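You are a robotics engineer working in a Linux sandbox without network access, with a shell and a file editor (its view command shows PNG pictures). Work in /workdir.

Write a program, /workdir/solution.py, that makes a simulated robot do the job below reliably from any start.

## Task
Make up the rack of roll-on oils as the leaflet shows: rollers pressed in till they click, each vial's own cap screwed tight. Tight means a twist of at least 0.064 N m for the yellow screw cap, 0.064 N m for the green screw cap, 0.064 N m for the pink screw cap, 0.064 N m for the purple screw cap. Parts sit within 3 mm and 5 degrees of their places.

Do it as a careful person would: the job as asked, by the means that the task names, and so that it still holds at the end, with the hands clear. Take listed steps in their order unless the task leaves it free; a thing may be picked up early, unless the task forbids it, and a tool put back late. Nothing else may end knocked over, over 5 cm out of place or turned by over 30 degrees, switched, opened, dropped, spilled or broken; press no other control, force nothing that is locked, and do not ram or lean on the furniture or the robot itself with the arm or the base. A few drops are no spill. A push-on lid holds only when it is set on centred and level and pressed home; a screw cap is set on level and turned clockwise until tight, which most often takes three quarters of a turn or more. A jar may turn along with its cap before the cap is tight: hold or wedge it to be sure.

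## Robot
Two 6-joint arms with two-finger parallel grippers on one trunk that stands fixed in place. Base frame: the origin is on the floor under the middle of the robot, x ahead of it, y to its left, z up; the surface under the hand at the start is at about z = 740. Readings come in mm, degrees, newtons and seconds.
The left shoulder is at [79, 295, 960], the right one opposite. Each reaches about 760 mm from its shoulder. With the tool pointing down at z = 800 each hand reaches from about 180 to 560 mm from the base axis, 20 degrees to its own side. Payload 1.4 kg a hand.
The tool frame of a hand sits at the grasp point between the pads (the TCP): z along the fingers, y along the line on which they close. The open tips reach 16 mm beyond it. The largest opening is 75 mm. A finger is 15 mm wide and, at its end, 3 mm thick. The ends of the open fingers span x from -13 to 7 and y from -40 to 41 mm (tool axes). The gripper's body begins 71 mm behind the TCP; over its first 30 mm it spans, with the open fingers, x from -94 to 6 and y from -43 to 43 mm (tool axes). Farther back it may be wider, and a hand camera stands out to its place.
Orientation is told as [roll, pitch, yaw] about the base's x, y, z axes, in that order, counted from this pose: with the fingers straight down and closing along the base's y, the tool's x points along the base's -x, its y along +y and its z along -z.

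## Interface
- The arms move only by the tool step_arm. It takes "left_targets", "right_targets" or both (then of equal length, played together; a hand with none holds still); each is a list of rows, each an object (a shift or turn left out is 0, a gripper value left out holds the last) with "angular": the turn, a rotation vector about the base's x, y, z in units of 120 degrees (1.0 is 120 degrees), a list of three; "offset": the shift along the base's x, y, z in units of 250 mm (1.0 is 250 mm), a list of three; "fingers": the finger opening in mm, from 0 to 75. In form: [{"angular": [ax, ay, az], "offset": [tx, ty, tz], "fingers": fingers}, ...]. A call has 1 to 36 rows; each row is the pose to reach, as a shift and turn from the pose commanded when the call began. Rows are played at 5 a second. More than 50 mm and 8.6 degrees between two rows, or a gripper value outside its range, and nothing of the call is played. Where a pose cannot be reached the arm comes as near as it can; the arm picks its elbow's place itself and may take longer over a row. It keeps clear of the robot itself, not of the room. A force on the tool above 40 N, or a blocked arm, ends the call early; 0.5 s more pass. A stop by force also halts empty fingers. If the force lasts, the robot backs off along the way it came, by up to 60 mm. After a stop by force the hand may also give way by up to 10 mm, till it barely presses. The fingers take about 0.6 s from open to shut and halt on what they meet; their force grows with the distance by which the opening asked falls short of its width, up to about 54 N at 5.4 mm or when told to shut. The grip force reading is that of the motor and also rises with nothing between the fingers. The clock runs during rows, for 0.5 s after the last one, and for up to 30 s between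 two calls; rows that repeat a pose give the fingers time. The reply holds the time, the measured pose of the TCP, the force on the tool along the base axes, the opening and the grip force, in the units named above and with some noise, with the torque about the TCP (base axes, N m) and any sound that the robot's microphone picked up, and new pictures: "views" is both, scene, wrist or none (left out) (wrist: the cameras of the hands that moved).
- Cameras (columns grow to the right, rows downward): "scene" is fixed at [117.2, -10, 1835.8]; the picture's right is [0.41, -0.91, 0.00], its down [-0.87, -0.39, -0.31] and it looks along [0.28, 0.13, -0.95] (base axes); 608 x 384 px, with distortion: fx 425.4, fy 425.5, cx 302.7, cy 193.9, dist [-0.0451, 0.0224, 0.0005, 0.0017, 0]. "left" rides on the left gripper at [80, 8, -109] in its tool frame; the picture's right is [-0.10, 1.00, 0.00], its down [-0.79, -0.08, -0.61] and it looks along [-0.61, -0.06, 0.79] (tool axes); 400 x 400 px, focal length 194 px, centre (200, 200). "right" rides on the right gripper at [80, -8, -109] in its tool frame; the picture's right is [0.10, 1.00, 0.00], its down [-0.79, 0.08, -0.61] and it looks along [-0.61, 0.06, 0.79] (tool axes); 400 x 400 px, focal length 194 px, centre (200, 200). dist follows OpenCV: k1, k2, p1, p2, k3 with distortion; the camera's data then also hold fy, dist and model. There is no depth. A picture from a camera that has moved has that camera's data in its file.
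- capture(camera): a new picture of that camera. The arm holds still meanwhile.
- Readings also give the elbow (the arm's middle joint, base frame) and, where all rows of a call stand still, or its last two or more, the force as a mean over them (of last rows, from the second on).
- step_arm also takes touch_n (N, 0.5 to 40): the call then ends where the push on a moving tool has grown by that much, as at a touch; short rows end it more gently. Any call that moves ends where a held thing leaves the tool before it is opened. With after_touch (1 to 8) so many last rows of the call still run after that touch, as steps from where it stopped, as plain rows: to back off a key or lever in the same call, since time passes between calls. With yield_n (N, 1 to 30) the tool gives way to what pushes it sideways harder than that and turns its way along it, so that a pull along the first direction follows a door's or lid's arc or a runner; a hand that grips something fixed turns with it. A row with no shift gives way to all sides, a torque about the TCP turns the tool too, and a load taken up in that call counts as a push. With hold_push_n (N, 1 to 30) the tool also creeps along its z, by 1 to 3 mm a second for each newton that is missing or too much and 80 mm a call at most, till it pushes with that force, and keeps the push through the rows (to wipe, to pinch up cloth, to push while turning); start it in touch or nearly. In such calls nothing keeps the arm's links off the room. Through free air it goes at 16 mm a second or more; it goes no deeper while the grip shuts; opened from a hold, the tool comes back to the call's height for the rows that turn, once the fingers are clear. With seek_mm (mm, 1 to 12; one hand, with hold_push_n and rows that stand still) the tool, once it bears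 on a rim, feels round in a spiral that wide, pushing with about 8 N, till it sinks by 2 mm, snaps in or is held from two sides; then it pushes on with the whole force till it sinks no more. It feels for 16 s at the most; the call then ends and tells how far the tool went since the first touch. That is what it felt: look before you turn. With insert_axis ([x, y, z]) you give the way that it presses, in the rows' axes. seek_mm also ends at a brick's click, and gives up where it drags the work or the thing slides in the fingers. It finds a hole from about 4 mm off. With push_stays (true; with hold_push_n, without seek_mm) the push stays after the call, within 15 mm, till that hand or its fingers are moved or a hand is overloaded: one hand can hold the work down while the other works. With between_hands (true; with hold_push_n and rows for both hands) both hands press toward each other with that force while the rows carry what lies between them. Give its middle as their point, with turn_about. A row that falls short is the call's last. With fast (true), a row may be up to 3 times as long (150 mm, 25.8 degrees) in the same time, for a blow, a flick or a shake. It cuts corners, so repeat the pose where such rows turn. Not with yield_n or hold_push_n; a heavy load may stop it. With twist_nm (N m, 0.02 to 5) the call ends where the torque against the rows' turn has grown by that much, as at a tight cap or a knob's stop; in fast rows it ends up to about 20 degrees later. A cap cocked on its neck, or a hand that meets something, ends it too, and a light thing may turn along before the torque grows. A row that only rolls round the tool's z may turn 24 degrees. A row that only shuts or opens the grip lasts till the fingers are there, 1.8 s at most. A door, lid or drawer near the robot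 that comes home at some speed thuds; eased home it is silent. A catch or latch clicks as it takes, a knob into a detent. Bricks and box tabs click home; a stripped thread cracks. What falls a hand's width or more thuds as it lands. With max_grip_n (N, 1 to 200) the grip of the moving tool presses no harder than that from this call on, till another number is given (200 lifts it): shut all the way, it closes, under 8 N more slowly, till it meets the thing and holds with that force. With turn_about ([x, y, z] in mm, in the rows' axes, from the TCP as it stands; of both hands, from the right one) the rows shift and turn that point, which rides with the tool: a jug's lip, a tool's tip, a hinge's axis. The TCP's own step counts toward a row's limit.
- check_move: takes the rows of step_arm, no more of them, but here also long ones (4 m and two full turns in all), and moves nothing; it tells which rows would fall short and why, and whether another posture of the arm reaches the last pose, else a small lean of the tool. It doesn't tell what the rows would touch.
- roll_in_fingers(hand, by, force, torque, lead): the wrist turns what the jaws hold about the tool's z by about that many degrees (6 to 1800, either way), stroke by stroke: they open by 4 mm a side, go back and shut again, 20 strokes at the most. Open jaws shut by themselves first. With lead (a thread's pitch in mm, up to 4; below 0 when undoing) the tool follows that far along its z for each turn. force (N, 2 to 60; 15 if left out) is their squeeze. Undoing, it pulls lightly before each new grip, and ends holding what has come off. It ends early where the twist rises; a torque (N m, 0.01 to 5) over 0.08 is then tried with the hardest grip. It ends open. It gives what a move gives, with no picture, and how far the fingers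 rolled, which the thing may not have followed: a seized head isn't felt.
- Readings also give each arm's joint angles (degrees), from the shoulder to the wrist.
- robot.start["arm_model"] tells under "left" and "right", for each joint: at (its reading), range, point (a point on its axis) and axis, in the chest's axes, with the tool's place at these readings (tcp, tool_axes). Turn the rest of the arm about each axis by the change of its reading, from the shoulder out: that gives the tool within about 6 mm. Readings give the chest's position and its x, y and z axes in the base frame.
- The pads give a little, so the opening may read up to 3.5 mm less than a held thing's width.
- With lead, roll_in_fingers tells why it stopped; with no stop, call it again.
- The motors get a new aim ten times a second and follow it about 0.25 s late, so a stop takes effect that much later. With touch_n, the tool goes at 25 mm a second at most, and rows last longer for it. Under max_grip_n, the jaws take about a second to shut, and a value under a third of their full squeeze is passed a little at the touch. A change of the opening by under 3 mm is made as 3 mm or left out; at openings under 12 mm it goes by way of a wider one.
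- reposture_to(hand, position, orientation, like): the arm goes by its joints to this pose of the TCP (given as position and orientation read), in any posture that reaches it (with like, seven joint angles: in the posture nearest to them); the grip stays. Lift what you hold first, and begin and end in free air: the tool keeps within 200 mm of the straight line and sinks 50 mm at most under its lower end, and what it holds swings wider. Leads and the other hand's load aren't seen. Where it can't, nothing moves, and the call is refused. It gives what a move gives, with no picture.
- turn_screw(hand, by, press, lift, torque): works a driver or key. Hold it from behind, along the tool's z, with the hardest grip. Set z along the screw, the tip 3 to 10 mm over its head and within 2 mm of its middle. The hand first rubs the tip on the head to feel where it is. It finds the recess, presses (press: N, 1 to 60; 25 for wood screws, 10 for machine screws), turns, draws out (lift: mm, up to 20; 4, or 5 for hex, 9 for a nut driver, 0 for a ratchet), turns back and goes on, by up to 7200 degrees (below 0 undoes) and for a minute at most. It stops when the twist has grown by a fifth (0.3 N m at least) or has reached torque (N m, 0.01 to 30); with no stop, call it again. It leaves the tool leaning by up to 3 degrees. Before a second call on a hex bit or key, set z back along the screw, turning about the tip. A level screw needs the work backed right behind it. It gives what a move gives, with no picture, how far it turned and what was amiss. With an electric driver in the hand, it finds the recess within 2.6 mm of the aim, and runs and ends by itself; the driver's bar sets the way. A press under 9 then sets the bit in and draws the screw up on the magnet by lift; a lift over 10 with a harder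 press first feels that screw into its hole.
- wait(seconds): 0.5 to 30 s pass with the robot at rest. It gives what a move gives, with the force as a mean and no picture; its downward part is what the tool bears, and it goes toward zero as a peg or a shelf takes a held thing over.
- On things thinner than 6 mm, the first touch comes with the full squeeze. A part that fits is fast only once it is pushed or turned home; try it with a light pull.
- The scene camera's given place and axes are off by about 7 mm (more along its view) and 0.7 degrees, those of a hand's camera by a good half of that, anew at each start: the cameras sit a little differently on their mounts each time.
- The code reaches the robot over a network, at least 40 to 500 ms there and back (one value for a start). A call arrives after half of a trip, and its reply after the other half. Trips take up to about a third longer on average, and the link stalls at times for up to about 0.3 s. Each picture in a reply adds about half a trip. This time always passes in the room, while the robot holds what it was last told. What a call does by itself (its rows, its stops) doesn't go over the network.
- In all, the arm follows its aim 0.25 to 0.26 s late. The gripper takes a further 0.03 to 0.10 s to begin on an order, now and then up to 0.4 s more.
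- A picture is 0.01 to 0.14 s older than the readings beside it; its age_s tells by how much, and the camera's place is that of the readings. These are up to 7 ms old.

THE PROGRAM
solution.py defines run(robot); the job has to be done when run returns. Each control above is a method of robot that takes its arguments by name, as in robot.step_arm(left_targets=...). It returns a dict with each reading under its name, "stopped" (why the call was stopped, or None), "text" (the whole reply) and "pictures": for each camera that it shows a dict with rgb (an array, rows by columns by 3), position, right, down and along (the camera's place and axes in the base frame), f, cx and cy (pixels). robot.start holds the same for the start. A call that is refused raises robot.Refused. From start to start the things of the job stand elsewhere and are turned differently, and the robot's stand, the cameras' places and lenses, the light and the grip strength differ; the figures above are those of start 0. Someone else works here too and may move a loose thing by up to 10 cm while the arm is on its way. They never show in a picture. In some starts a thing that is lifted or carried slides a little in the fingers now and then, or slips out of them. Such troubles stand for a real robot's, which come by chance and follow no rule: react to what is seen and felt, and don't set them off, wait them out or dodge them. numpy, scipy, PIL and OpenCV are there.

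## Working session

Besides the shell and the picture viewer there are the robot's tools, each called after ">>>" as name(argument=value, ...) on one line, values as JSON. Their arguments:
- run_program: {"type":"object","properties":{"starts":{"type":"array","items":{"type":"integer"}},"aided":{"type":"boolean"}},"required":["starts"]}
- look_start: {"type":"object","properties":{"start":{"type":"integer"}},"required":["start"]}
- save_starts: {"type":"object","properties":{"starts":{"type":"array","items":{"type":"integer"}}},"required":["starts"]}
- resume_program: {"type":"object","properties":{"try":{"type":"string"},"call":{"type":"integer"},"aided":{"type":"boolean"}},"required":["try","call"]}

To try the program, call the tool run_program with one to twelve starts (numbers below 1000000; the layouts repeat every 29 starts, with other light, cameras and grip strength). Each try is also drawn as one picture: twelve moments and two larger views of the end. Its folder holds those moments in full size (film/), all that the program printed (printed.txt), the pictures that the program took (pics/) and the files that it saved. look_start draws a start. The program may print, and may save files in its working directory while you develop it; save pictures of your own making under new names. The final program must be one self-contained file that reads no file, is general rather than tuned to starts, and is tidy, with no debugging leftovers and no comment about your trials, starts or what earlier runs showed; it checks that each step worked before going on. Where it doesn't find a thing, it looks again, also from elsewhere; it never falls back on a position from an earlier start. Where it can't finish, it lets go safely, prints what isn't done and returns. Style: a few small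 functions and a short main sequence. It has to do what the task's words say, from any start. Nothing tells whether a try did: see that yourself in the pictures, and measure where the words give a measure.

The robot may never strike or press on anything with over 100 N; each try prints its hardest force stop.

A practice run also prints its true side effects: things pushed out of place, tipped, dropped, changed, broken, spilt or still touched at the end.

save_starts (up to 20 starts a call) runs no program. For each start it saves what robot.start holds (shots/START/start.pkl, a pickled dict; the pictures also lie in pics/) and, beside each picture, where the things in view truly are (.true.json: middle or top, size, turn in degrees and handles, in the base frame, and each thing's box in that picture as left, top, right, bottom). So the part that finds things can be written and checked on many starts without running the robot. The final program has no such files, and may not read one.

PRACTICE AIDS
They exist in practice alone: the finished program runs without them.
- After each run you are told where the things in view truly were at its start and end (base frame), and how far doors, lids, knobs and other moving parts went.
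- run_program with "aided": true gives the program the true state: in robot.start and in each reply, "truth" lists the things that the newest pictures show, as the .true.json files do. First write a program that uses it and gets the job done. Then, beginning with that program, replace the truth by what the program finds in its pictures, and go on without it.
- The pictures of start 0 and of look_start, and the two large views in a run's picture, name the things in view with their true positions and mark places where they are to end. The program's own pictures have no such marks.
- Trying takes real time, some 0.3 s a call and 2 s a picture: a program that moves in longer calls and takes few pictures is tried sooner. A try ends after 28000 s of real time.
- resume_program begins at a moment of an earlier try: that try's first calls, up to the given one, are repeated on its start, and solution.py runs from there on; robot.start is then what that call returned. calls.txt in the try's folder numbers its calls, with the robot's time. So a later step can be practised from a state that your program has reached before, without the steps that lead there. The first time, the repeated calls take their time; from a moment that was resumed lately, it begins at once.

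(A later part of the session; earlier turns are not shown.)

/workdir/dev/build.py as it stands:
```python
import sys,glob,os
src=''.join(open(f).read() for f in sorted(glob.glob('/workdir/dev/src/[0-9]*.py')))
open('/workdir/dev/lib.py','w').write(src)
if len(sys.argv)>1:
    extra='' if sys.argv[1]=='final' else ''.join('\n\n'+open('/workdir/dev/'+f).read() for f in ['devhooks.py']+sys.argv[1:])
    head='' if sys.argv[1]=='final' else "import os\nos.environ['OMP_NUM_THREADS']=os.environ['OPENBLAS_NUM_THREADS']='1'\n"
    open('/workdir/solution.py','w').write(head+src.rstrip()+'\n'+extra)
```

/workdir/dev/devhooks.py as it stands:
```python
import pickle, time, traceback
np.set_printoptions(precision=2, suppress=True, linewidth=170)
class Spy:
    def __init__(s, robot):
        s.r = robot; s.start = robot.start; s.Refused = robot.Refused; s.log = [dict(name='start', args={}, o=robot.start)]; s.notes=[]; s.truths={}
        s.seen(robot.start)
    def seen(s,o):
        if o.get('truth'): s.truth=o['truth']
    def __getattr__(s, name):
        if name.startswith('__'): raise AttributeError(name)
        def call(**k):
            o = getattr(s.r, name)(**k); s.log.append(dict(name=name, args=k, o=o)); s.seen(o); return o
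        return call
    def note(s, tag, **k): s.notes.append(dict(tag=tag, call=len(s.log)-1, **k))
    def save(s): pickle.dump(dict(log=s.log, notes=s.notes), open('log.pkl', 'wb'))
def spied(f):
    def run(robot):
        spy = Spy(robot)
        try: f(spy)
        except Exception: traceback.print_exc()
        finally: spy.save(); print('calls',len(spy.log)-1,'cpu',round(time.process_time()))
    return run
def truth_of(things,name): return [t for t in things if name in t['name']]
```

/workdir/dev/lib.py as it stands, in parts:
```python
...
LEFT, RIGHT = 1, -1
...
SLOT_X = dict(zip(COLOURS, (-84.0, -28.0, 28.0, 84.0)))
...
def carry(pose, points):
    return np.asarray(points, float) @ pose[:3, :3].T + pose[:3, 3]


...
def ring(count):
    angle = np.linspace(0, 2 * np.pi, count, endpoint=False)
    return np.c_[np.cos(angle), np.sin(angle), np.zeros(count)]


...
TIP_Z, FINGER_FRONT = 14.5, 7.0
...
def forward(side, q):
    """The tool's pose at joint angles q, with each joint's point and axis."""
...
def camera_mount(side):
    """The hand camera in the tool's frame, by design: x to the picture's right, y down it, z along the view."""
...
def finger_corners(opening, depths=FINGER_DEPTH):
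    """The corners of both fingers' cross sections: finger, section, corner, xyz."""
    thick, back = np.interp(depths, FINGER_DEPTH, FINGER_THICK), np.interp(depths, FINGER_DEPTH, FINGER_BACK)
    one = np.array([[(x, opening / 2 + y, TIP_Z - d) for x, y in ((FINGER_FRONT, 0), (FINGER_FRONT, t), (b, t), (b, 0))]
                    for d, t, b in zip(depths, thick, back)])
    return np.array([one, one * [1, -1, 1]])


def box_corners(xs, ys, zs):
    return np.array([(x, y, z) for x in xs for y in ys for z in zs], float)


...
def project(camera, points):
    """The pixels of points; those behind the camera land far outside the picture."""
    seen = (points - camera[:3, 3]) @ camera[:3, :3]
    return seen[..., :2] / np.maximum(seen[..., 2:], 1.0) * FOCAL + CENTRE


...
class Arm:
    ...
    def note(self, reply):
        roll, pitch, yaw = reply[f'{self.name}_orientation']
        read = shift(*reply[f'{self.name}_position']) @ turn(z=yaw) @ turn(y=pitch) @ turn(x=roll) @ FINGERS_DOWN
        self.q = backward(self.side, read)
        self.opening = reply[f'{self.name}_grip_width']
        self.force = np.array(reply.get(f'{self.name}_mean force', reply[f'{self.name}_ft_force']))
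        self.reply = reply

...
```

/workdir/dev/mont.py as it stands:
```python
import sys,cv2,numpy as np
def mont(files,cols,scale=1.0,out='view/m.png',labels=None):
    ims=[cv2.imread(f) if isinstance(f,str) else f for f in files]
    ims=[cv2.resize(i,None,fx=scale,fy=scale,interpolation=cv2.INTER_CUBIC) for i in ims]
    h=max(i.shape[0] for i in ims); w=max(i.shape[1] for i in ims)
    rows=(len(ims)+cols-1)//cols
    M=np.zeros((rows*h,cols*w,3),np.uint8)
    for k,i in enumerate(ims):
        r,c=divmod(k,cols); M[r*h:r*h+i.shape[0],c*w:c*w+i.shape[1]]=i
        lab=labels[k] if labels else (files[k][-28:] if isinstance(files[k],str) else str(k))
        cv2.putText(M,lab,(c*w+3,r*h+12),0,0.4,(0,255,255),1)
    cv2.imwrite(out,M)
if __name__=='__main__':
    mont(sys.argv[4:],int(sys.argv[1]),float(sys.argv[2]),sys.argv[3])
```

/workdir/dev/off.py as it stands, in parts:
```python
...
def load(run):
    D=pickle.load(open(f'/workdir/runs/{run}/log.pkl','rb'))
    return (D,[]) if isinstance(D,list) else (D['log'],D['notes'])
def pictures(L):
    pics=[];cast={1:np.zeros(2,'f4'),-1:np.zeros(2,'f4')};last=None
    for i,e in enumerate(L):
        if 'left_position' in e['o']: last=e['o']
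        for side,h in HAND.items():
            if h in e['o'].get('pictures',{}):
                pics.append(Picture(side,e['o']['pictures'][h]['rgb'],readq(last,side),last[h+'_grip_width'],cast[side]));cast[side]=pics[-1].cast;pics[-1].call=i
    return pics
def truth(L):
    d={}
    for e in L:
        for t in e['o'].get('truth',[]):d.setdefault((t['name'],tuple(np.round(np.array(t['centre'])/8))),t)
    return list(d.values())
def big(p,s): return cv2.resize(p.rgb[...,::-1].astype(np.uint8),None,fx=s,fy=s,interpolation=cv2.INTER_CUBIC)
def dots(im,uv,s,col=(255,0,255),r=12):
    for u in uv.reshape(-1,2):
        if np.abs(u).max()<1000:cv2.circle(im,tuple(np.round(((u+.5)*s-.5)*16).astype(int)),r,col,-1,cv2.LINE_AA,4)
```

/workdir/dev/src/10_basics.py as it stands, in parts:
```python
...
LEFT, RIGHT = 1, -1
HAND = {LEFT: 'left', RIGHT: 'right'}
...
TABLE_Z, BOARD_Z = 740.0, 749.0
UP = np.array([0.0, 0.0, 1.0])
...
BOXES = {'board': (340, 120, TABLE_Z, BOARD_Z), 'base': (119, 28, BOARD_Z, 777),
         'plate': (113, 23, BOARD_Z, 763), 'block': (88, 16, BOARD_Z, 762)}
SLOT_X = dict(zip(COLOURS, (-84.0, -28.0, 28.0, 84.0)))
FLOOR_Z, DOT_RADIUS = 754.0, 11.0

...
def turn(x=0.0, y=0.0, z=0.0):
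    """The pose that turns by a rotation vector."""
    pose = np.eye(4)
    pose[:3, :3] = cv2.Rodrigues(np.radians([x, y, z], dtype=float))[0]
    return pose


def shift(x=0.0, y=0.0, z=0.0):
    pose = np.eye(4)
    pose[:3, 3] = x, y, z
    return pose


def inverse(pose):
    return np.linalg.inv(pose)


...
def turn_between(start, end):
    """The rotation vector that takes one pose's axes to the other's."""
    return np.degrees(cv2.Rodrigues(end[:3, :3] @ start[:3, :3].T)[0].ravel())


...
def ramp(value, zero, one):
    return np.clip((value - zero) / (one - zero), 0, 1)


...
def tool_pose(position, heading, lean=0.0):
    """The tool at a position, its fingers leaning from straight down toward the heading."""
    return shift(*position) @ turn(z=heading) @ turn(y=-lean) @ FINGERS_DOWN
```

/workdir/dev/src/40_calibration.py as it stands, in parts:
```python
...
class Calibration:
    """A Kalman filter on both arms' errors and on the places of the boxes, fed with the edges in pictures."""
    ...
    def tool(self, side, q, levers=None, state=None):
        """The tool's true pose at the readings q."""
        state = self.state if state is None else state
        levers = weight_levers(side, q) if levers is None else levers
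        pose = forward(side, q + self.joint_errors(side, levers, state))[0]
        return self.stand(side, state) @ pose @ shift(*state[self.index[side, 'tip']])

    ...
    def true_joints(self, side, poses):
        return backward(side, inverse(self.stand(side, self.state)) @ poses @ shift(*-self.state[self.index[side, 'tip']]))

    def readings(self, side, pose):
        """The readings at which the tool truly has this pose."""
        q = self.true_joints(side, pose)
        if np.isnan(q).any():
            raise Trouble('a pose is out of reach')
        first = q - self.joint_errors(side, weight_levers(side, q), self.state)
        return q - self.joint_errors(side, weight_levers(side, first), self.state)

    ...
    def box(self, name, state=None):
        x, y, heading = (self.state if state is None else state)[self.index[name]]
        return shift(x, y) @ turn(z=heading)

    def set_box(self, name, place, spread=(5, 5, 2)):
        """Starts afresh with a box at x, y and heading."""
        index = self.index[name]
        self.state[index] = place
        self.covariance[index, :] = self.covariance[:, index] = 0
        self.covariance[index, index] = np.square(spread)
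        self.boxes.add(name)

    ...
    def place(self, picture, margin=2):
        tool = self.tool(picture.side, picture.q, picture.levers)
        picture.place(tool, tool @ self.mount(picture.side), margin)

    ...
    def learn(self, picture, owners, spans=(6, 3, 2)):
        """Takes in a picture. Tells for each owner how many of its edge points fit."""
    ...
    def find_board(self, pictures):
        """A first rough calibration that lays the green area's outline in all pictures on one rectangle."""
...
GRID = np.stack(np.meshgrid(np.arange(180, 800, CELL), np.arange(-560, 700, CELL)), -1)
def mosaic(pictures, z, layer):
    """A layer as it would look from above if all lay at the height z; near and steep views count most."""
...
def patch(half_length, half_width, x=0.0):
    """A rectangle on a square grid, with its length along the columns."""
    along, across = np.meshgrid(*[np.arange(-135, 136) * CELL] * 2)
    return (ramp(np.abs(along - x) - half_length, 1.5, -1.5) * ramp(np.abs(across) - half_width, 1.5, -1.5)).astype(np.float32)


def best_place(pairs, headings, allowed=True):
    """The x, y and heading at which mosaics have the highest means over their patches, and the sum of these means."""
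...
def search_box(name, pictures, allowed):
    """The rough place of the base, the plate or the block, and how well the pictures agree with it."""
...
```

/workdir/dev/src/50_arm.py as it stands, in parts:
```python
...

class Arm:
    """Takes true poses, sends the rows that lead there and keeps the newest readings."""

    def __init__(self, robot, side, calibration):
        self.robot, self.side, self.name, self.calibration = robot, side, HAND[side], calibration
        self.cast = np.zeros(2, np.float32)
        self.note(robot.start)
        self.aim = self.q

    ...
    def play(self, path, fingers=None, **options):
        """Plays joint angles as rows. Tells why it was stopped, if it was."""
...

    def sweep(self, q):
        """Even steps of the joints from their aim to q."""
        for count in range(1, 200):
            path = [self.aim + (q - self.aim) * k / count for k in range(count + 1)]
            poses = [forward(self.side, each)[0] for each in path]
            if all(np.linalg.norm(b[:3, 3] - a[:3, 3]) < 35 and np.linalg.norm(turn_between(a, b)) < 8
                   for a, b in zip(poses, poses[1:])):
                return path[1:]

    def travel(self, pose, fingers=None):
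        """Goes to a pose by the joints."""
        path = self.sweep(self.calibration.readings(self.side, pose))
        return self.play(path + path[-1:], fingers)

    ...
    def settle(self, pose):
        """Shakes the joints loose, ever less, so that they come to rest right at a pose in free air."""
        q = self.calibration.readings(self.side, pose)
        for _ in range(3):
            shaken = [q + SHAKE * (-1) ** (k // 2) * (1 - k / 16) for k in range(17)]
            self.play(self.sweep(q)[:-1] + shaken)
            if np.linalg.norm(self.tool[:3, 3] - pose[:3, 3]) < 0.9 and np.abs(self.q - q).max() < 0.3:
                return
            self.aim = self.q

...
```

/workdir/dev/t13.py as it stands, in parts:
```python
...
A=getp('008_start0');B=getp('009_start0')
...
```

View /workdir/view/m.png

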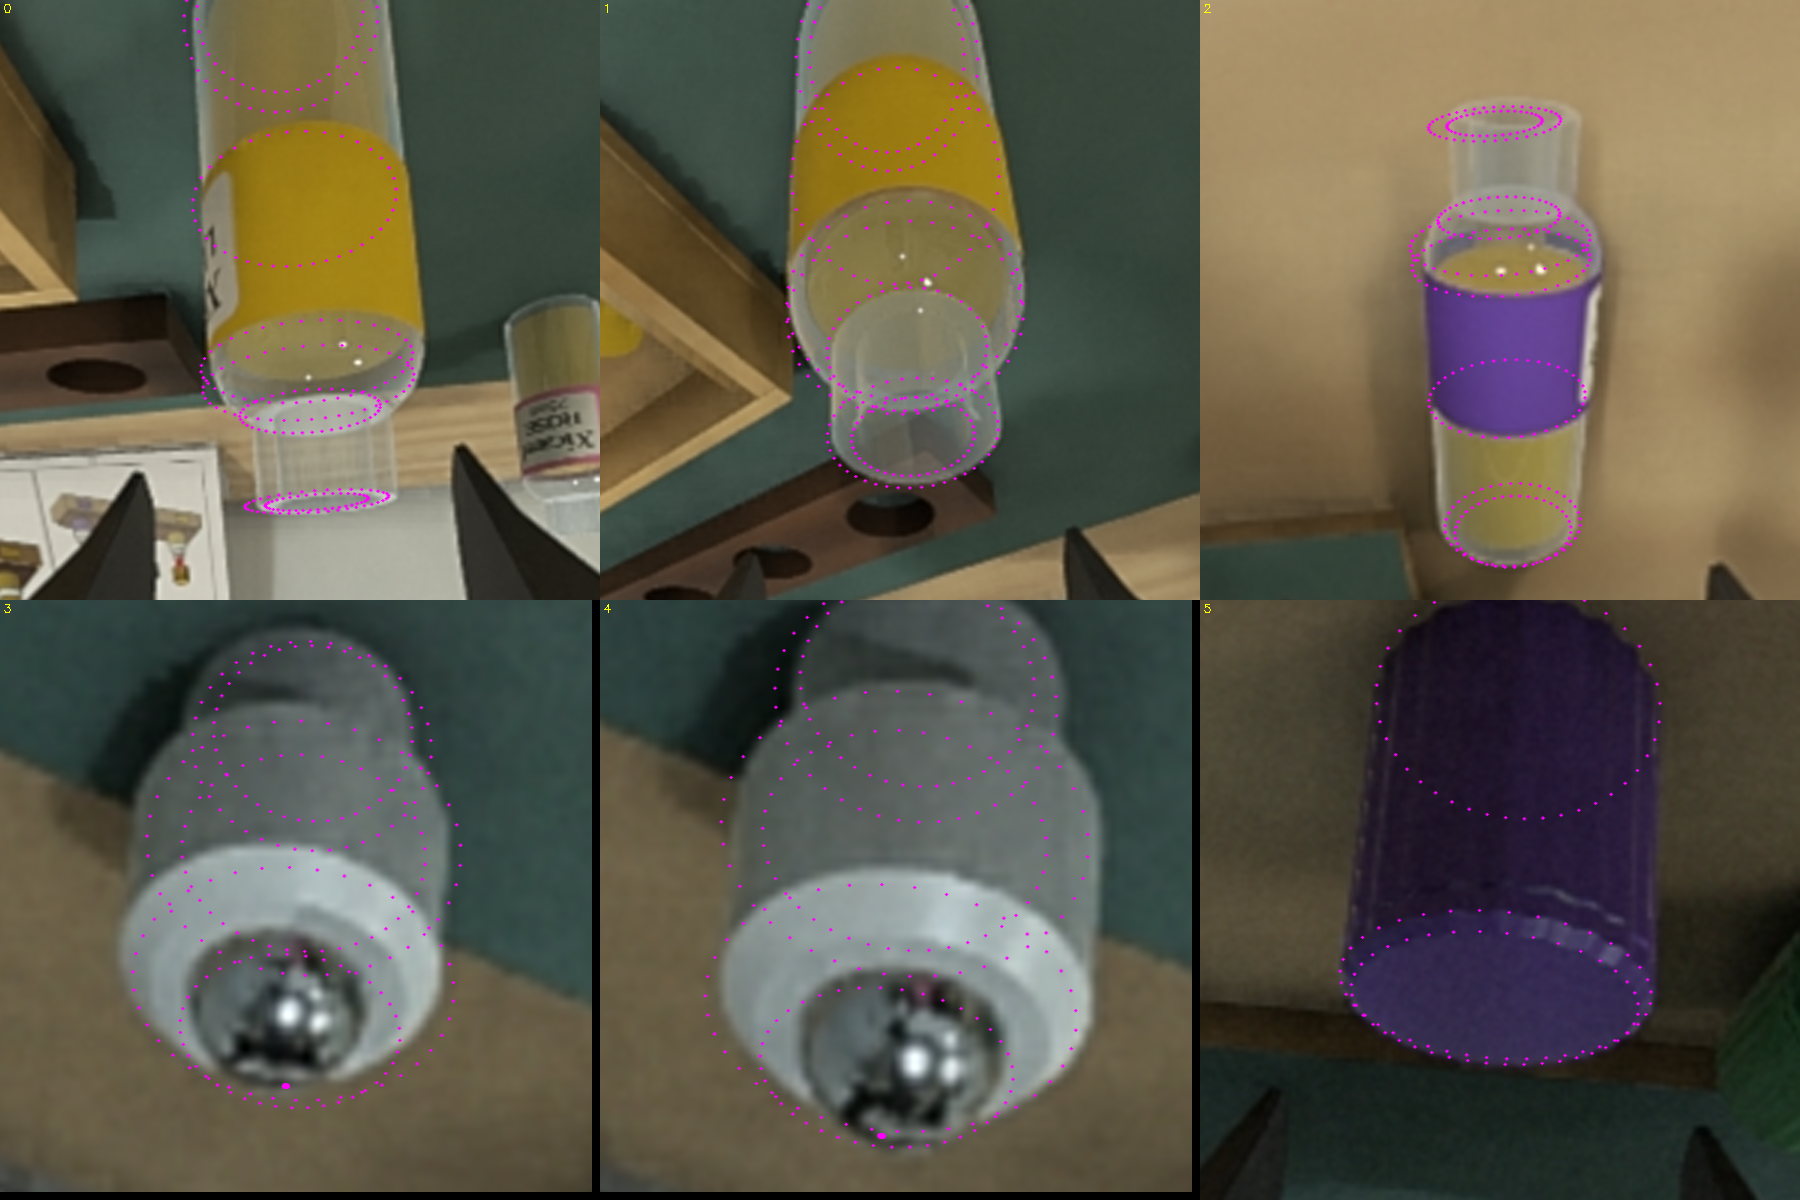

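```bash
cd /workdir/dev; cat > t14.py <<'E'
from t13 import *
def rect(a0,a1,b,z,n=60):
    t=np.linspace(0,1,n)[:,None];c=np.array([[a1,b,z],[a0,b,z],[a0,-b,z],[a1,-b,z]])
    return np.concatenate([c[i]+t*(c[(i+1)%4]-c[i]) for i in range(4)])
ims=[]
for k,(x0,y0) in [(5,(100,0)),(6,(80,0))]:
    p=A[k];s=4.5;im=big(p,s);Bx=p.note['boxes']['base']
    dots(im,project(p.camera,carry(Bx,np.concatenate([rect(-119,119,28,777,150),rect(-113.6,113.6,23.6,777,150)]))),s)
    dots(im,project(p.camera,carry(Bx,np.concatenate([rect(-113.6,-104,23.6,770,20),rect(104,113.6,23.6,770,20)]))),s,(255,255,0))
    dots(im,project(p.camera,carry(Bx,np.concatenate([ring(24)*11+[x,0,754] for x in SLOT_X.values()]+[rect(-104,104,23.6,754)]))),s,(0,0,255))
    ims.append(im[int(y0*s):int((y0+200)*s),int(x0*s):int((x0+200)*s)])
p=A[7];im=big(p,s);Bx=p.note['boxes']['plate']
dots(im,project(p.camera,carry(Bx,np.concatenate([ring(40)*15.3+[x,0,763] for x in SLOT_X.values()]+[rect(-113,113,23,763,150)]))),s)
dots(im,project(p.camera,carry(Bx,np.concatenate([ring(40)*15.3+[x,0,749] for x in SLOT_X.values()]))),s,(255,255,0))
ims.append(im[:900,0:900]);ims.append(im[:900,900:1800])
mont(ims,2,1,'/workdir/view/m.png')
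E
python3 t14.py
```

```text
(no output)
```

View /workdir/view/m.png

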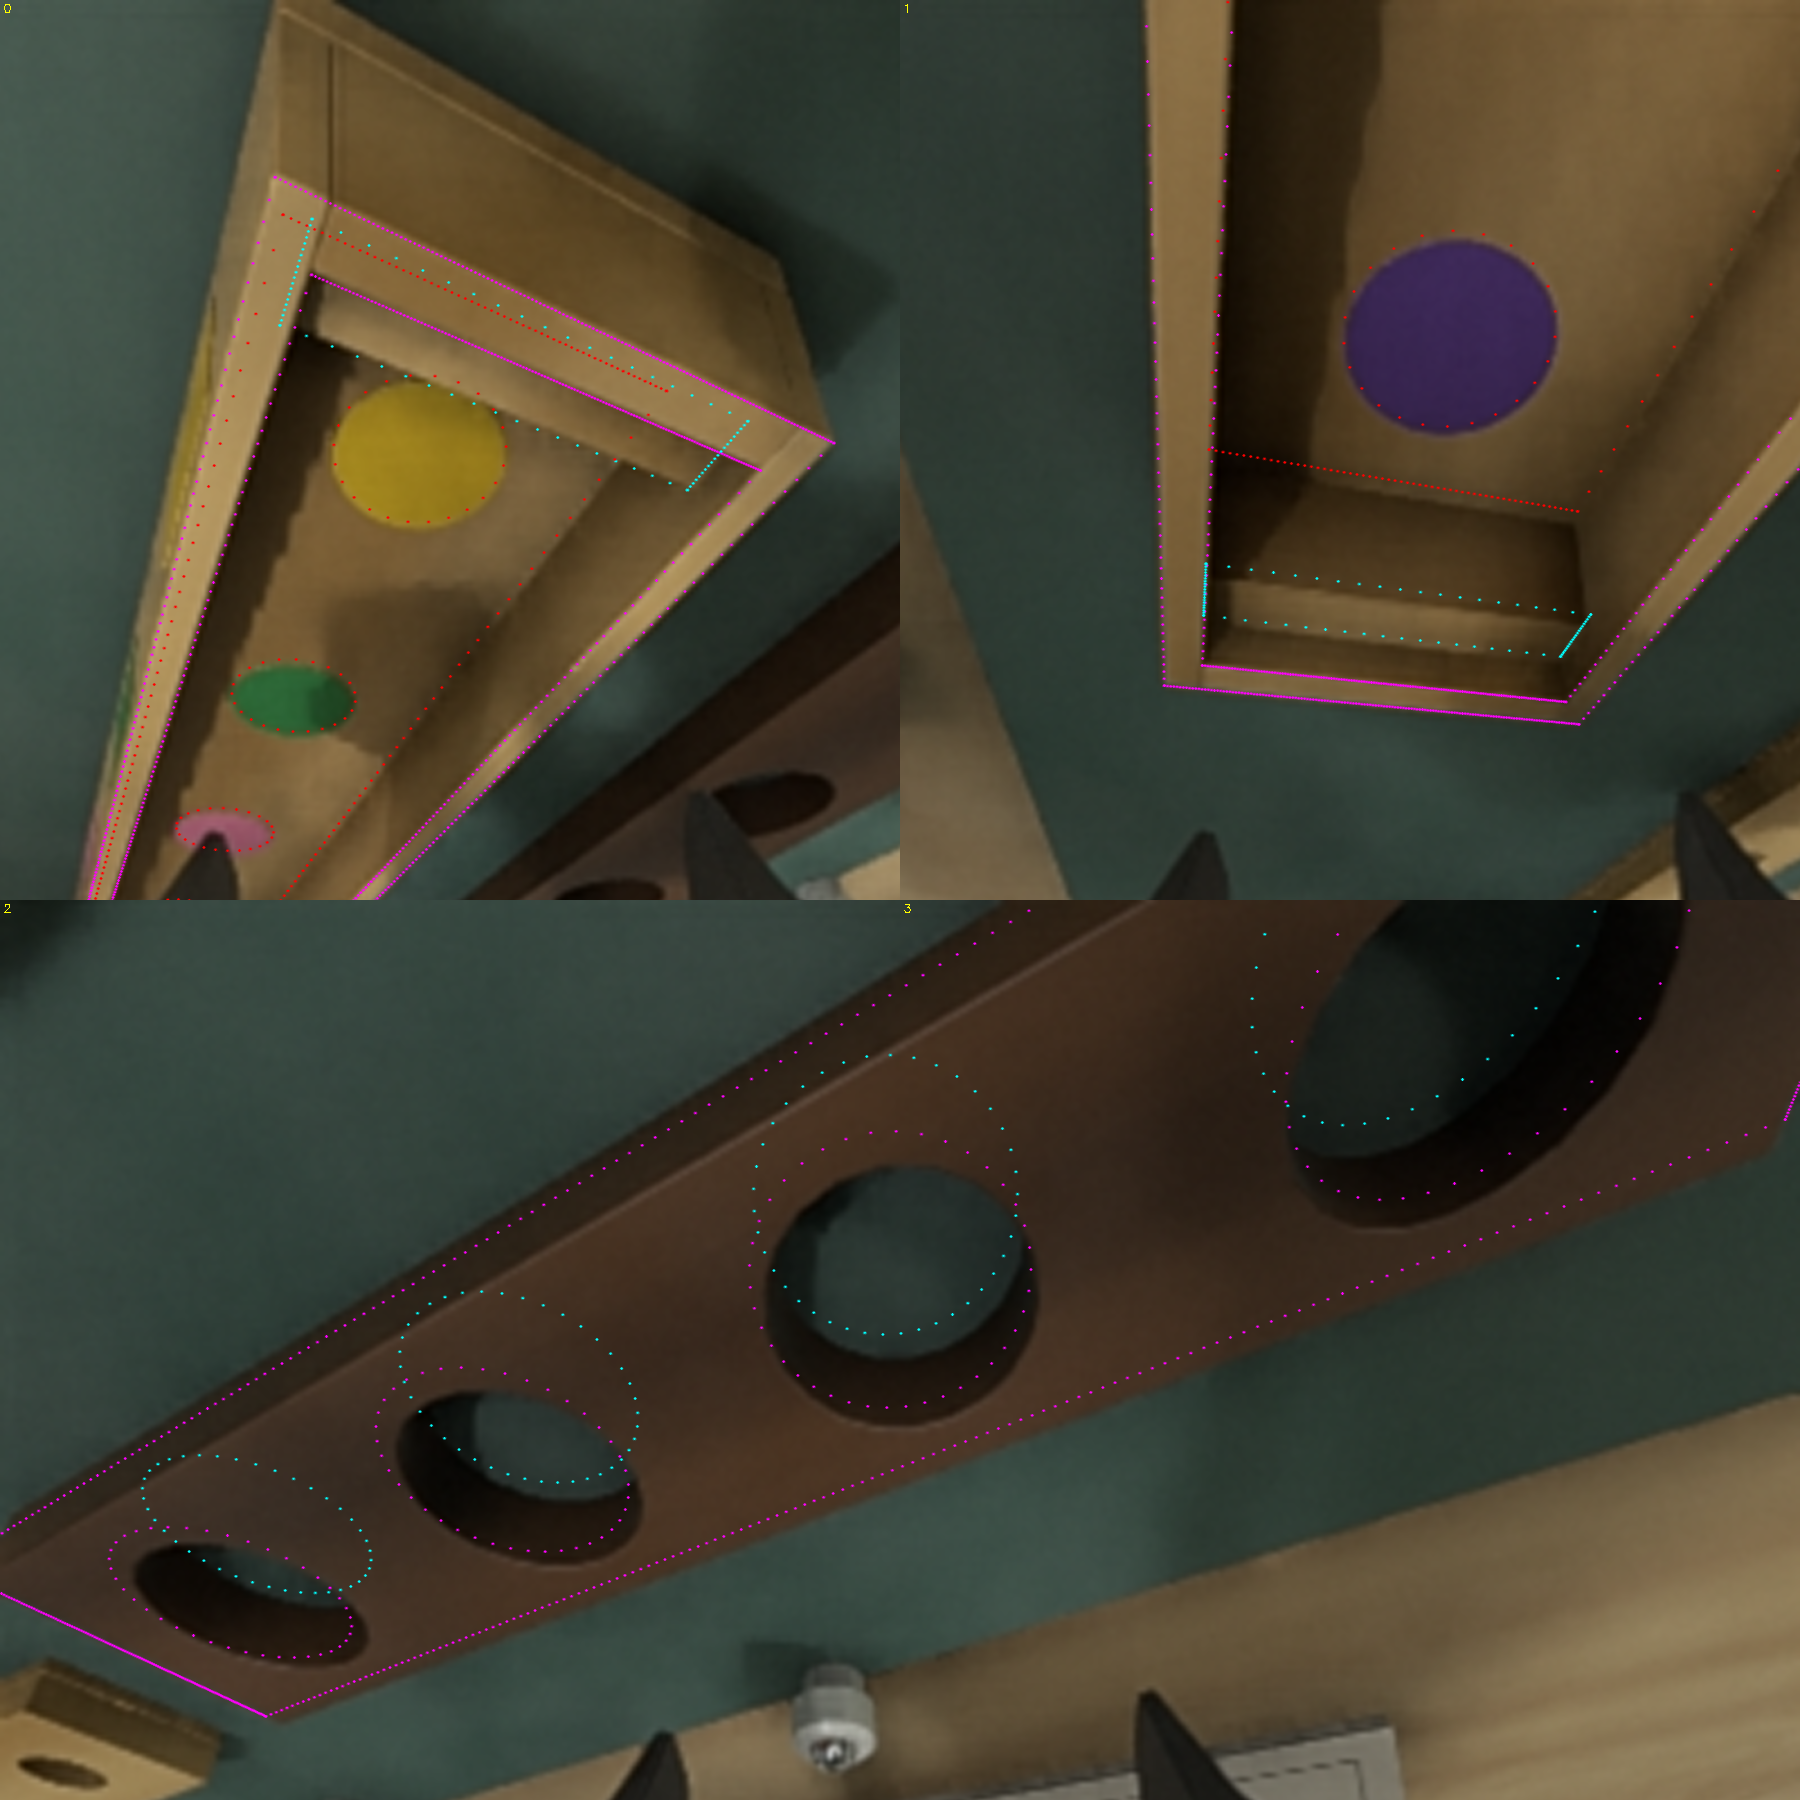

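```bash
cd /workdir/dev; cat > t15.py <<'E'
from off import *
L,N=load('006_start2');P=[p for p in pictures(L) if p.side==LEFT][1:]
ims=[]
for p in P:
    im=big(p,2.2);ims.append(im[:560,100:780])
import glob
f=sorted(glob.glob('/workdir/runs/009_start0/film/*'));print(f)
ims.append(cv2.imread(f[7]))
mont(ims,3,1,'/workdir/view/m.png')
E
python3 t15.py
```

```text
['/workdir/runs/009_start0/film/00_0s.png', '/workdir/runs/009_start0/film/01_13s.png', '/workdir/runs/009_start0/film/02_27s.png', '/workdir/runs/009_start0/film/03_37s.png', '/workdir/runs/009_start0/film/04_53s.png', '/workdir/runs/009_start0/film/05_65s.png', '/workdir/runs/009_start0/film/06_87s.png', '/workdir/runs/009_start0/film/07_98s.png', '/workdir/runs/009_start0/film/08_112s.png', '/workdir/runs/009_start0/film/09_125s.png', '/workdir/runs/009_start0/film/10_141s.png', '/workdir/runs/009_start0/film/11_156s.png']
```

View /workdir/view/m.png

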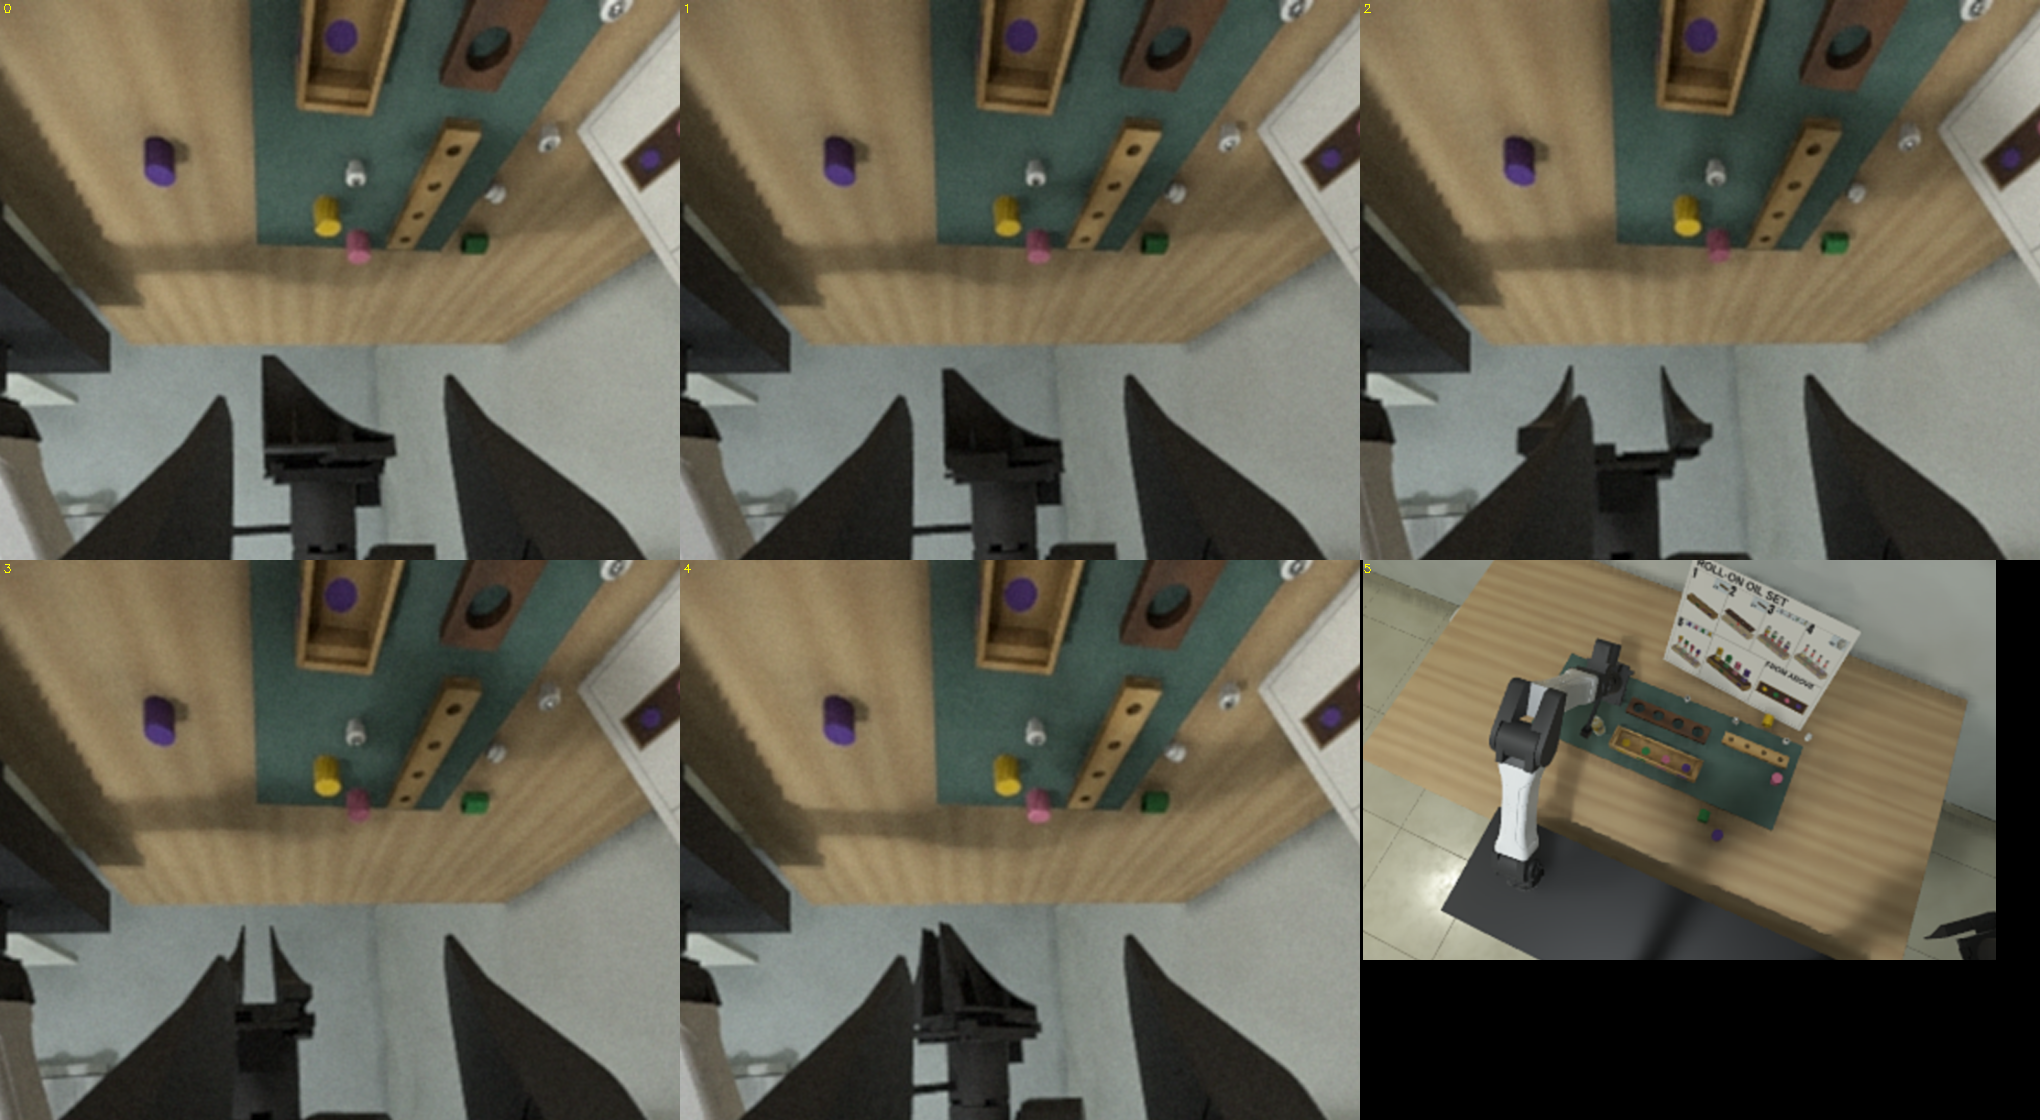

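```bash
cd /workdir/dev
sed -i 's/FLOOR_Z, DOT_RADIUS = 754.0, 11.0/FLOOR_Z, LEDGE_Z, DOT_RADIUS, HOLE_RADIUS = 755.0, 770.0, 11.0, 15.3/' src/10_basics.py
cat > src/60_room.py <<'E'
# ---------------------------------------------------------------- room to move

# Foot, top and radius of the cylinders that each kind of part fills; its frame lies in the middle of its foot.
CYLINDERS = {'vial': ((0, 59, 14.5), (59, 74, 9.7)), 'roller': ((0, 8, 6.6), (8, 22, 8.4)), 'cap': ((0, 29, 13),)}
LEAFLET_HALF_WIDTH, LEAFLET_LEAN = 210, 36
PAD_END = TIP_Z + 2.4


@dataclass(eq=False)
class Part:
    kind: str
    colour: str
    pose: np.ndarray = None

    @property
    def name(self):
        return self.kind if self.kind in ('roller', 'plate') else f'{self.colour} {self.kind}'

    @property
    def middle(self):
        return carry(self.pose, UP * (7 if self.kind == 'plate' else CYLINDERS[self.kind][-1][1] / 2))

    def skin(self):
        """Points on its outside, in its own frame."""
        if self.kind == 'plate':
            return box_corners(np.linspace(-113, 113, 20), (-23, 0, 23), (0,))
        return np.concatenate([ring(8) * radius + UP * z for foot, top, radius in CYLINDERS[self.kind]
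                               for z in np.linspace(foot, top, int((top - foot) / 15) + 2)])


def hand_skin(opening, side):
    """Points on the outside of the fingers, the gripper's body, the wrist and the camera."""
    corners = finger_corners(opening, (0, 5, 10, 16, 23, 31, 42, 55, 68, 82))
    corners[:, 0, :, 2] = PAD_END
    across = [corners[:, :, 1] + share * (corners[:, :, 2] - corners[:, :, 1]) for share in (0.25, 0.5, 0.75)]
    body = box_corners(np.linspace(-94, 6, 7), np.linspace(-45, 45, 6), (-68,))
    sides = box_corners((-94, -44, 6), (-45, 0, 45), (-100,))
    wrist = [ring(8) * 36 + (-44, 0, z) for z in (-130, -170, -200)]
    camera = carry(camera_mount(side), box_corners((-17, 0, 17), (-15, 0, 15), (2, -24)))
    rod = box_corners((10, 25, 40, 55), (8 * side,), (-118,))
    return np.concatenate([points.reshape(-1, 3) for points in (corners, *across, body, sides, *wrist, camera, rod)])


def outside(excess):
    """The distance from a box, given how far a point lies beyond it along each axis."""
    return np.sqrt(sum(np.maximum(each, 0) ** 2 for each in excess)) + np.minimum(np.maximum.reduce(excess), 0)


class Room:
    """What stands where."""

    def __init__(self, calibration):
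        self.calibration = calibration
        self.parts = []
        self.leaflet = None
        self.plate_seated = False

    def ground(self, position):
        """The height of the board or the table at a position."""
        x, y, _ = carry(inverse(self.calibration.box('board')), (*position[:2], 0))
        return BOARD_Z if abs(x) < 340 and abs(y) < 120 else TABLE_Z

    def from_box(self, name, points):
        length, width, _, top = BOXES[name]
        x, y, z = carry(inverse(self.calibration.box(name)), points).T
        top = LEDGE_Z + 14 if name == 'base' and self.plate_seated else top
        return outside([np.abs(x) - length, np.abs(y) - width, z - top])

    def from_ground(self, points):
        return np.minimum(points[:, 2] - TABLE_Z, self.from_box('board', points))

    def from_things(self, points, but=()):
        """The distance of each point from the nearest thing that stands on the board or the table."""
        distance = np.full(len(points), 99.0)
        if self.leaflet is not None:
            along, behind, z = carry(inverse(self.leaflet), points).T
            lean = np.radians(LEAFLET_LEAN)
            distance = outside([np.abs(along) - LEAFLET_HALF_WIDTH - 10, (z - TABLE_Z) * np.sin(lean) - behind * np.cos(lean)])
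        low = np.flatnonzero(points[:, 2] < 880)
        for name in self.calibration.boxes - {'board', *but}:
            distance[low] = np.minimum(distance[low], self.from_box(name, points[low]))
        for part in self.parts:
            if part.pose is not None and part not in but:
                near = low[(np.abs(points[low] - part.middle) < 70).all(1)]
                x, y, z = carry(inverse(part.pose), points[near]).T
                for foot, top, radius in CYLINDERS[part.kind]:
                    distance[near] = np.minimum(distance[near], outside([np.hypot(x, y) - radius, foot - z, z - top]))
        return distance

    def gaps(self, poses, skin, but=()):
        """For each pose of a skin, its least distance from the ground and from other things."""
        points = (skin @ poses[:, :3, :3].transpose(0, 2, 1) + poses[:, None, :3, 3]).reshape(-1, 3)
        return (self.from_ground(points).reshape(len(poses), len(skin)).min(1),
                self.from_things(points, but).reshape(len(poses), len(skin)).min(1))


# ---------------------------------------------------------------- planning grips

HOVER = 45.0
WIDTH = {'vial': 29.0, 'roller': 16.8, 'cap': 25.8, 'plate': 25.4}
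SPARE = {'vial': 14.0, 'roller': 12.0, 'cap': 13.0, 'plate': 14.0}

# Where the fingers may hold each kind: the height on its axis, how far from their ends, and the cost of that choice.
HOLDS = {'vial': ((50, 13, 0), (44, 9, 1)), 'roller': ((14.5, 5.5, 0), (12.8, 3, 1)),
         'cap': ((19, 11, 0), (16, 7, 1)), 'plate': ((14, 7, 0),)}


@dataclass
class Grip:
    """A part's pose in the tool's frame; the fingers lean against its axis."""
    hold: np.ndarray
    lean: float
    cost: float


def grips(kind):
    leans = range(0, 41, 5) if kind == 'plate' else (*range(-50, 61, 5), *range(70, 141, 10), *range(-140, -59, 10))
    across = turn(z=90) if kind == 'plate' else np.eye(4)
    return [Grip(shift(-1, 0, PAD_END - depth) @ inverse(tool_pose((0, 0, height), 0, lean)) @ across, lean, cost)
            for lean in leans for height, depth, cost in HOLDS[kind]]


def best_tools(room, side, part, pose, holds, but=(), hover=HOVER):
    """For each way to hold a part at a pose: the best pose of the tool round the part's axis, and its cost."""
    spins = np.array([turn(z=angle) for angle in ((0, 180) if part.kind == 'plate' else np.arange(0, 360, 7.5))])
    tools = pose @ spins @ inverse(np.array(holds))[:, None]
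    leeway = np.minimum(*(room.calibration.leeway(side, shift(z=up) @ tools) for up in (0, hover)))
    costs = np.where((leeway > 3) & (tools[..., 2, 2] < -0.4), 8 * ramp(leeway, 18, 3) ** 2, np.inf)
    tried = np.isfinite(costs)
    ground, things = room.gaps(tools[tried], hand_skin(WIDTH[part.kind] + SPARE[part.kind], side), (part, part.kind, *but))
    joints = room.calibration.true_joints(side, tools[tried])
    costs[tried] += (np.where((ground > 0.5) & (things > 2), 1.5 * ramp(ground, 3, 0.5) + 8 * ramp(things, 12, 2) ** 2, np.inf)
                     + (joints[:, 5] / 100) ** 2 + ((joints[:, 4] - 90) / 60) ** 2 + (tools[tried][:, 2, 1] / 0.25) ** 2)
    best = costs.argmin(1)
    return tools[np.arange(len(holds)), best], costs.min(1)


E
cat > src/70_job.py <<'E'
# ---------------------------------------------------------------- hands at work

SURVEY = {LEFT: ((330, 430, 20, 0), (520, 420, 10, 20), (500, 130, -40, 20), (330, 150, -30, 0), (430, 250, -90, 15), (430, 200, 50, 10)),
          RIGHT: ((330, -300, 0, 0), (520, -300, -10, 20), (500, -40, 40, 20), (330, -40, 35, 0), (430, -150, 90, 15), (430, -100, -40, 10))}
SQUEEZE = {'vial': 25, 'roller': 30, 'cap': 20, 'plate': 30}


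class Bench:
    """Both arms and what they know of the room."""

    def __init__(self, robot):
        self.robot = robot
        self.calibration = Calibration()
        self.room = Room(self.calibration)
        self.arms = {side: Arm(robot, side, self.calibration) for side in HAND}
        self.held = self.hold = None

    def park(self, arm):
        self.go(arm, tool_pose((230, 500 * arm.side, 960), 50 * arm.side), alone=False)

    def go(self, arm, pose, fingers=None, alone=True):
        """Takes the tool to a pose through free air, over the things on the way, after the other arm has made room."""
        other = self.arms[-arm.side]
        if alone and np.linalg.norm(other.tool[:2, 3] - (230, 500 * other.side)) > 30:
            self.park(other)
        start, end = arm.aim, self.calibration.readings(arm.side, pose)
        skin = hand_skin(max(arm.opening, fingers or 0), arm.side)
        if self.held and alone:
            skin = np.concatenate([skin, carry(self.hold, self.held.skin())])
        best = None
        for lift in (0, 3, 6, 9, 13, 18):
            raised = np.array([0, -lift, 0, 0, 0, 0])
            path = joint_path(arm.side, [start, start + raised, end + raised, end] if lift else [start, end])
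            dense = joint_path(arm.side, [start, *path], 10)
            gaps = np.minimum(*self.room.gaps(np.array([self.calibration.tool(arm.side, q) for q in [start, *dense]]), skin,
                                              (self.held, self.held.kind) if self.held else ()))
            steps = np.arange(len(gaps))
            wanted = np.minimum(22, np.minimum(gaps[0] - 3 + steps, gaps[-1] - 3 + steps[::-1]))
            shortfall = (wanted - gaps).max()
            if best is None or shortfall < best[0]:
                best = shortfall, path
            if shortfall <= 0:
                break
        return arm.play(best[1] + best[1][-1:], fingers)

    def look(self, arm, spans=(6, 3, 2)):
        picture = arm.picture()
        owners = [*self.calibration.boxes] + ['tool'] * (arm.opening > 70)
        picture.support = self.calibration.learn(picture, owners, spans)
        return picture

    def survey(self):
        """Looks the whole table over with both hands' cameras."""
        pictures = []
        for side, arm in self.arms.items():
            for x, y, heading, lean in SURVEY[side]:
                if len(pictures) % 6 == 0:
                    self.arms[-side].travel(tool_pose((230, -500 * side, 960), -50 * side))
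                arm.travel(tool_pose((x, y, 950), heading, lean), 75)
                pictures.append(arm.picture())
            self.calibration.learn(pictures[-1], ['tool'], (14, 8, 4, 2))
        self.calibration.find_board(pictures)
        for picture in pictures:
            self.calibration.place(picture, 8)
        near = (np.abs(carry(inverse(self.calibration.box('board')), np.dstack([GRID, GRID[..., 0]]))[..., :2]) < (350, 140)).all(-1)
        for name in ('base', 'plate', 'block'):
            self.calibration.set_box(name, search_box(name, pictures, near)[0])
        for picture in pictures:
            self.calibration.learn(picture, [*self.calibration.boxes, 'tool'], (8, 4, 2))
        self.room.leaflet = search_leaflet(pictures)
        return pictures


E
python3 - <<'E'
s=open('src/50_arm.py').read()
a=s.index("    def sweep(self, q):");b=s.index("    def travel(")
s=s[:a]+s[b:]
s=s.replace("path = self.sweep(self.calibration.readings(self.side, pose))","path = joint_path(self.side, [self.aim, self.calibration.readings(self.side, pose)])")
s=s.replace("self.sweep(q)[:-1]","joint_path(self.side, [self.aim, q])[:-1]")
s=s.replace("class Arm:",'''def joint_path(side, corners, step=35):
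    """Even steps of the joints from the first corner through the others, each short enough for a row."""
    path = []
    for start, end in zip(corners, corners[1:]):
        poses = [forward(side, q)[0] for q in np.linspace(start, end, 5)]
        longest = max(max(np.linalg.norm(b[:3, 3] - a[:3, 3]) / step, np.linalg.norm(turn_between(a, b)) / 7.5)
                      for a, b in zip(poses, poses[1:]))
        path += list(np.linspace(start, end, int(4 * longest) + 2)[1:])
    return path


class Arm:''')
open('src/50_arm.py','w').write(s)
s=open('src/40_calibration.py').read()
s+='''def search_leaflet(pictures):
    """The frame of the leaflet's foot, with y toward its back."""
    white, wood = (mosaic(pictures, TABLE_Z + 2, layer) for layer in ('white', 'wood'))
    behind, before = (np.roll(patch(LEAFLET_HALF_WIDTH, 12), rows, 0) for rows in (4, -4))
    (x, y, heading), score = best_place([(white - wood, behind), (wood - white, before)], np.arange(-110, -69, 1.5), GRID[..., 0] > 600)
    return shift(x, y) @ turn(z=heading) if score > 0.4 else None


'''
open('src/40_calibration.py','w').write(s)
E
python3 build.py; cat > t16.py <<'E'
from off import *
L,N=load('009_start0');P=pictures(L);T=truth(L);pics=P[2:14]
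c=Calibration()
for s in HAND: c.learn([p for p in P if p.side==s][0],['tool'],(14,8,4,2))
c.find_board(pics)
for p in pics:c.learn(p,['board'])
print(search_leaflet(pics),[t for t in T if 'leaf' in t['name']])
r=Room(c);r.leaflet=search_leaflet(pics)
for kind,pose in [('vial',shift(449,343,749)),('roller',shift(621,168,749)),('roller',shift(645,-164,748.4)@turn(y=90)),('cap',shift(638,-51,753)@turn(y=90)),('cap',shift(364,7,753)@turn(y=-90)),('plate',shift(631,18,749)@turn(z=-104))]:
    part=Part(kind,'x',pose);G=grips(kind)
    for s in HAND:
        t0=time.time();tools,costs=best_tools(r,s,part,pose,[g.hold for g in G])
        print(kind,s,round(time.time()-t0,2),' '.join(f'{g.lean}{"*"*g.cost}:{k:.0f}' for g,k in zip(G,costs) if np.isfinite(k)))
E
python3 t16.py
```

```text
[[ -0.14   0.99   0.   693.  ]
 [ -0.99  -0.14   0.    67.  ]
 [  0.     0.     1.     0.  ]
 [  0.     0.     0.     1.  ]] [{'name': 'oil leaflet', 'centre': [783.0, 59.0, 873.0], 'size': [420.0, 193.0, 265.0], 'yaw': -97.0, 'tilt': 0, 'foot_top_z': [740.0, 1005.0]}, {'name': 'oil leaflet', 'centre': [788.0, 61.0, 873.0], 'size': [420.0, 193.0, 265.0], 'yaw': -96.0, 'tilt': 0, 'foot_top_z': [740.0, 1005.0]}, {'name': 'oil leaflet', 'centre': [790.0, 62.0, 873.0], 'size': [420.0, 193.0, 265.0], 'yaw': -95.0, 'tilt': 0, 'foot_top_z': [740.0, 1005.0]}, {'name': 'oil leaflet', 'centre': [796.0, 63.0, 873.0], 'size': [420.0, 193.0, 265.0], 'yaw': -94.0, 'tilt': 0, 'foot_top_z': [740.0, 1005.0]}]
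vial 1 0.04 -50:1 -50*:1 -45:1 -45*:1 -40:1 -40*:1 -35:1 -35*:1 -30:1 -30*:1 -25:1 -25*:1 -20:1 -20*:1 -15:0 -15*:0 -10:0 -10*:0 -5:0 -5*:0 0:0 0*:0 5:0 5*:0 10:0 10*:0 15:0 15*:0 20:0 20*:0 25:0 25*:0 30:0 30*:0 35:0 35*:0 40:0 40*:0 45:0 45*:0 50:0 50*:0 55:0 55*:0 60:0 60*:0 -60:1 -60*:2
vial -1 0.01 
roller 1 0.01 -45:4 -45*:4 -40:4 -40*:4 -35:4 -35*:4 -30:8 -30*:8 -25:8 -25*:8 25:6 25*:4 30:0 30*:0 35:0 35*:0 40:0 40*:0 45:0 45*:0 50:0 50*:0
roller -1 0.0 
roller 1 0.0 
roller -1 0.01 120*:7 130*:6
cap 1 0.0 
cap -1 0.01 130*:0 140*:1
cap 1 0.01 -50*:1 -45*:1 -40*:1 -110*:7 -100:2 -100*:1 -90:1 -90*:0 -80:2 -80*:0 -70*:0 -60*:0
cap -1 0.01 -50*:1 -45*:1 -40*:1 -110*:2 -100:1 -100*:0 -90:1 -90*:0 -80:2 -80*:0 -70*:0 -60*:0
plate 1 0.0 40:2
plate -1 0.0 
```

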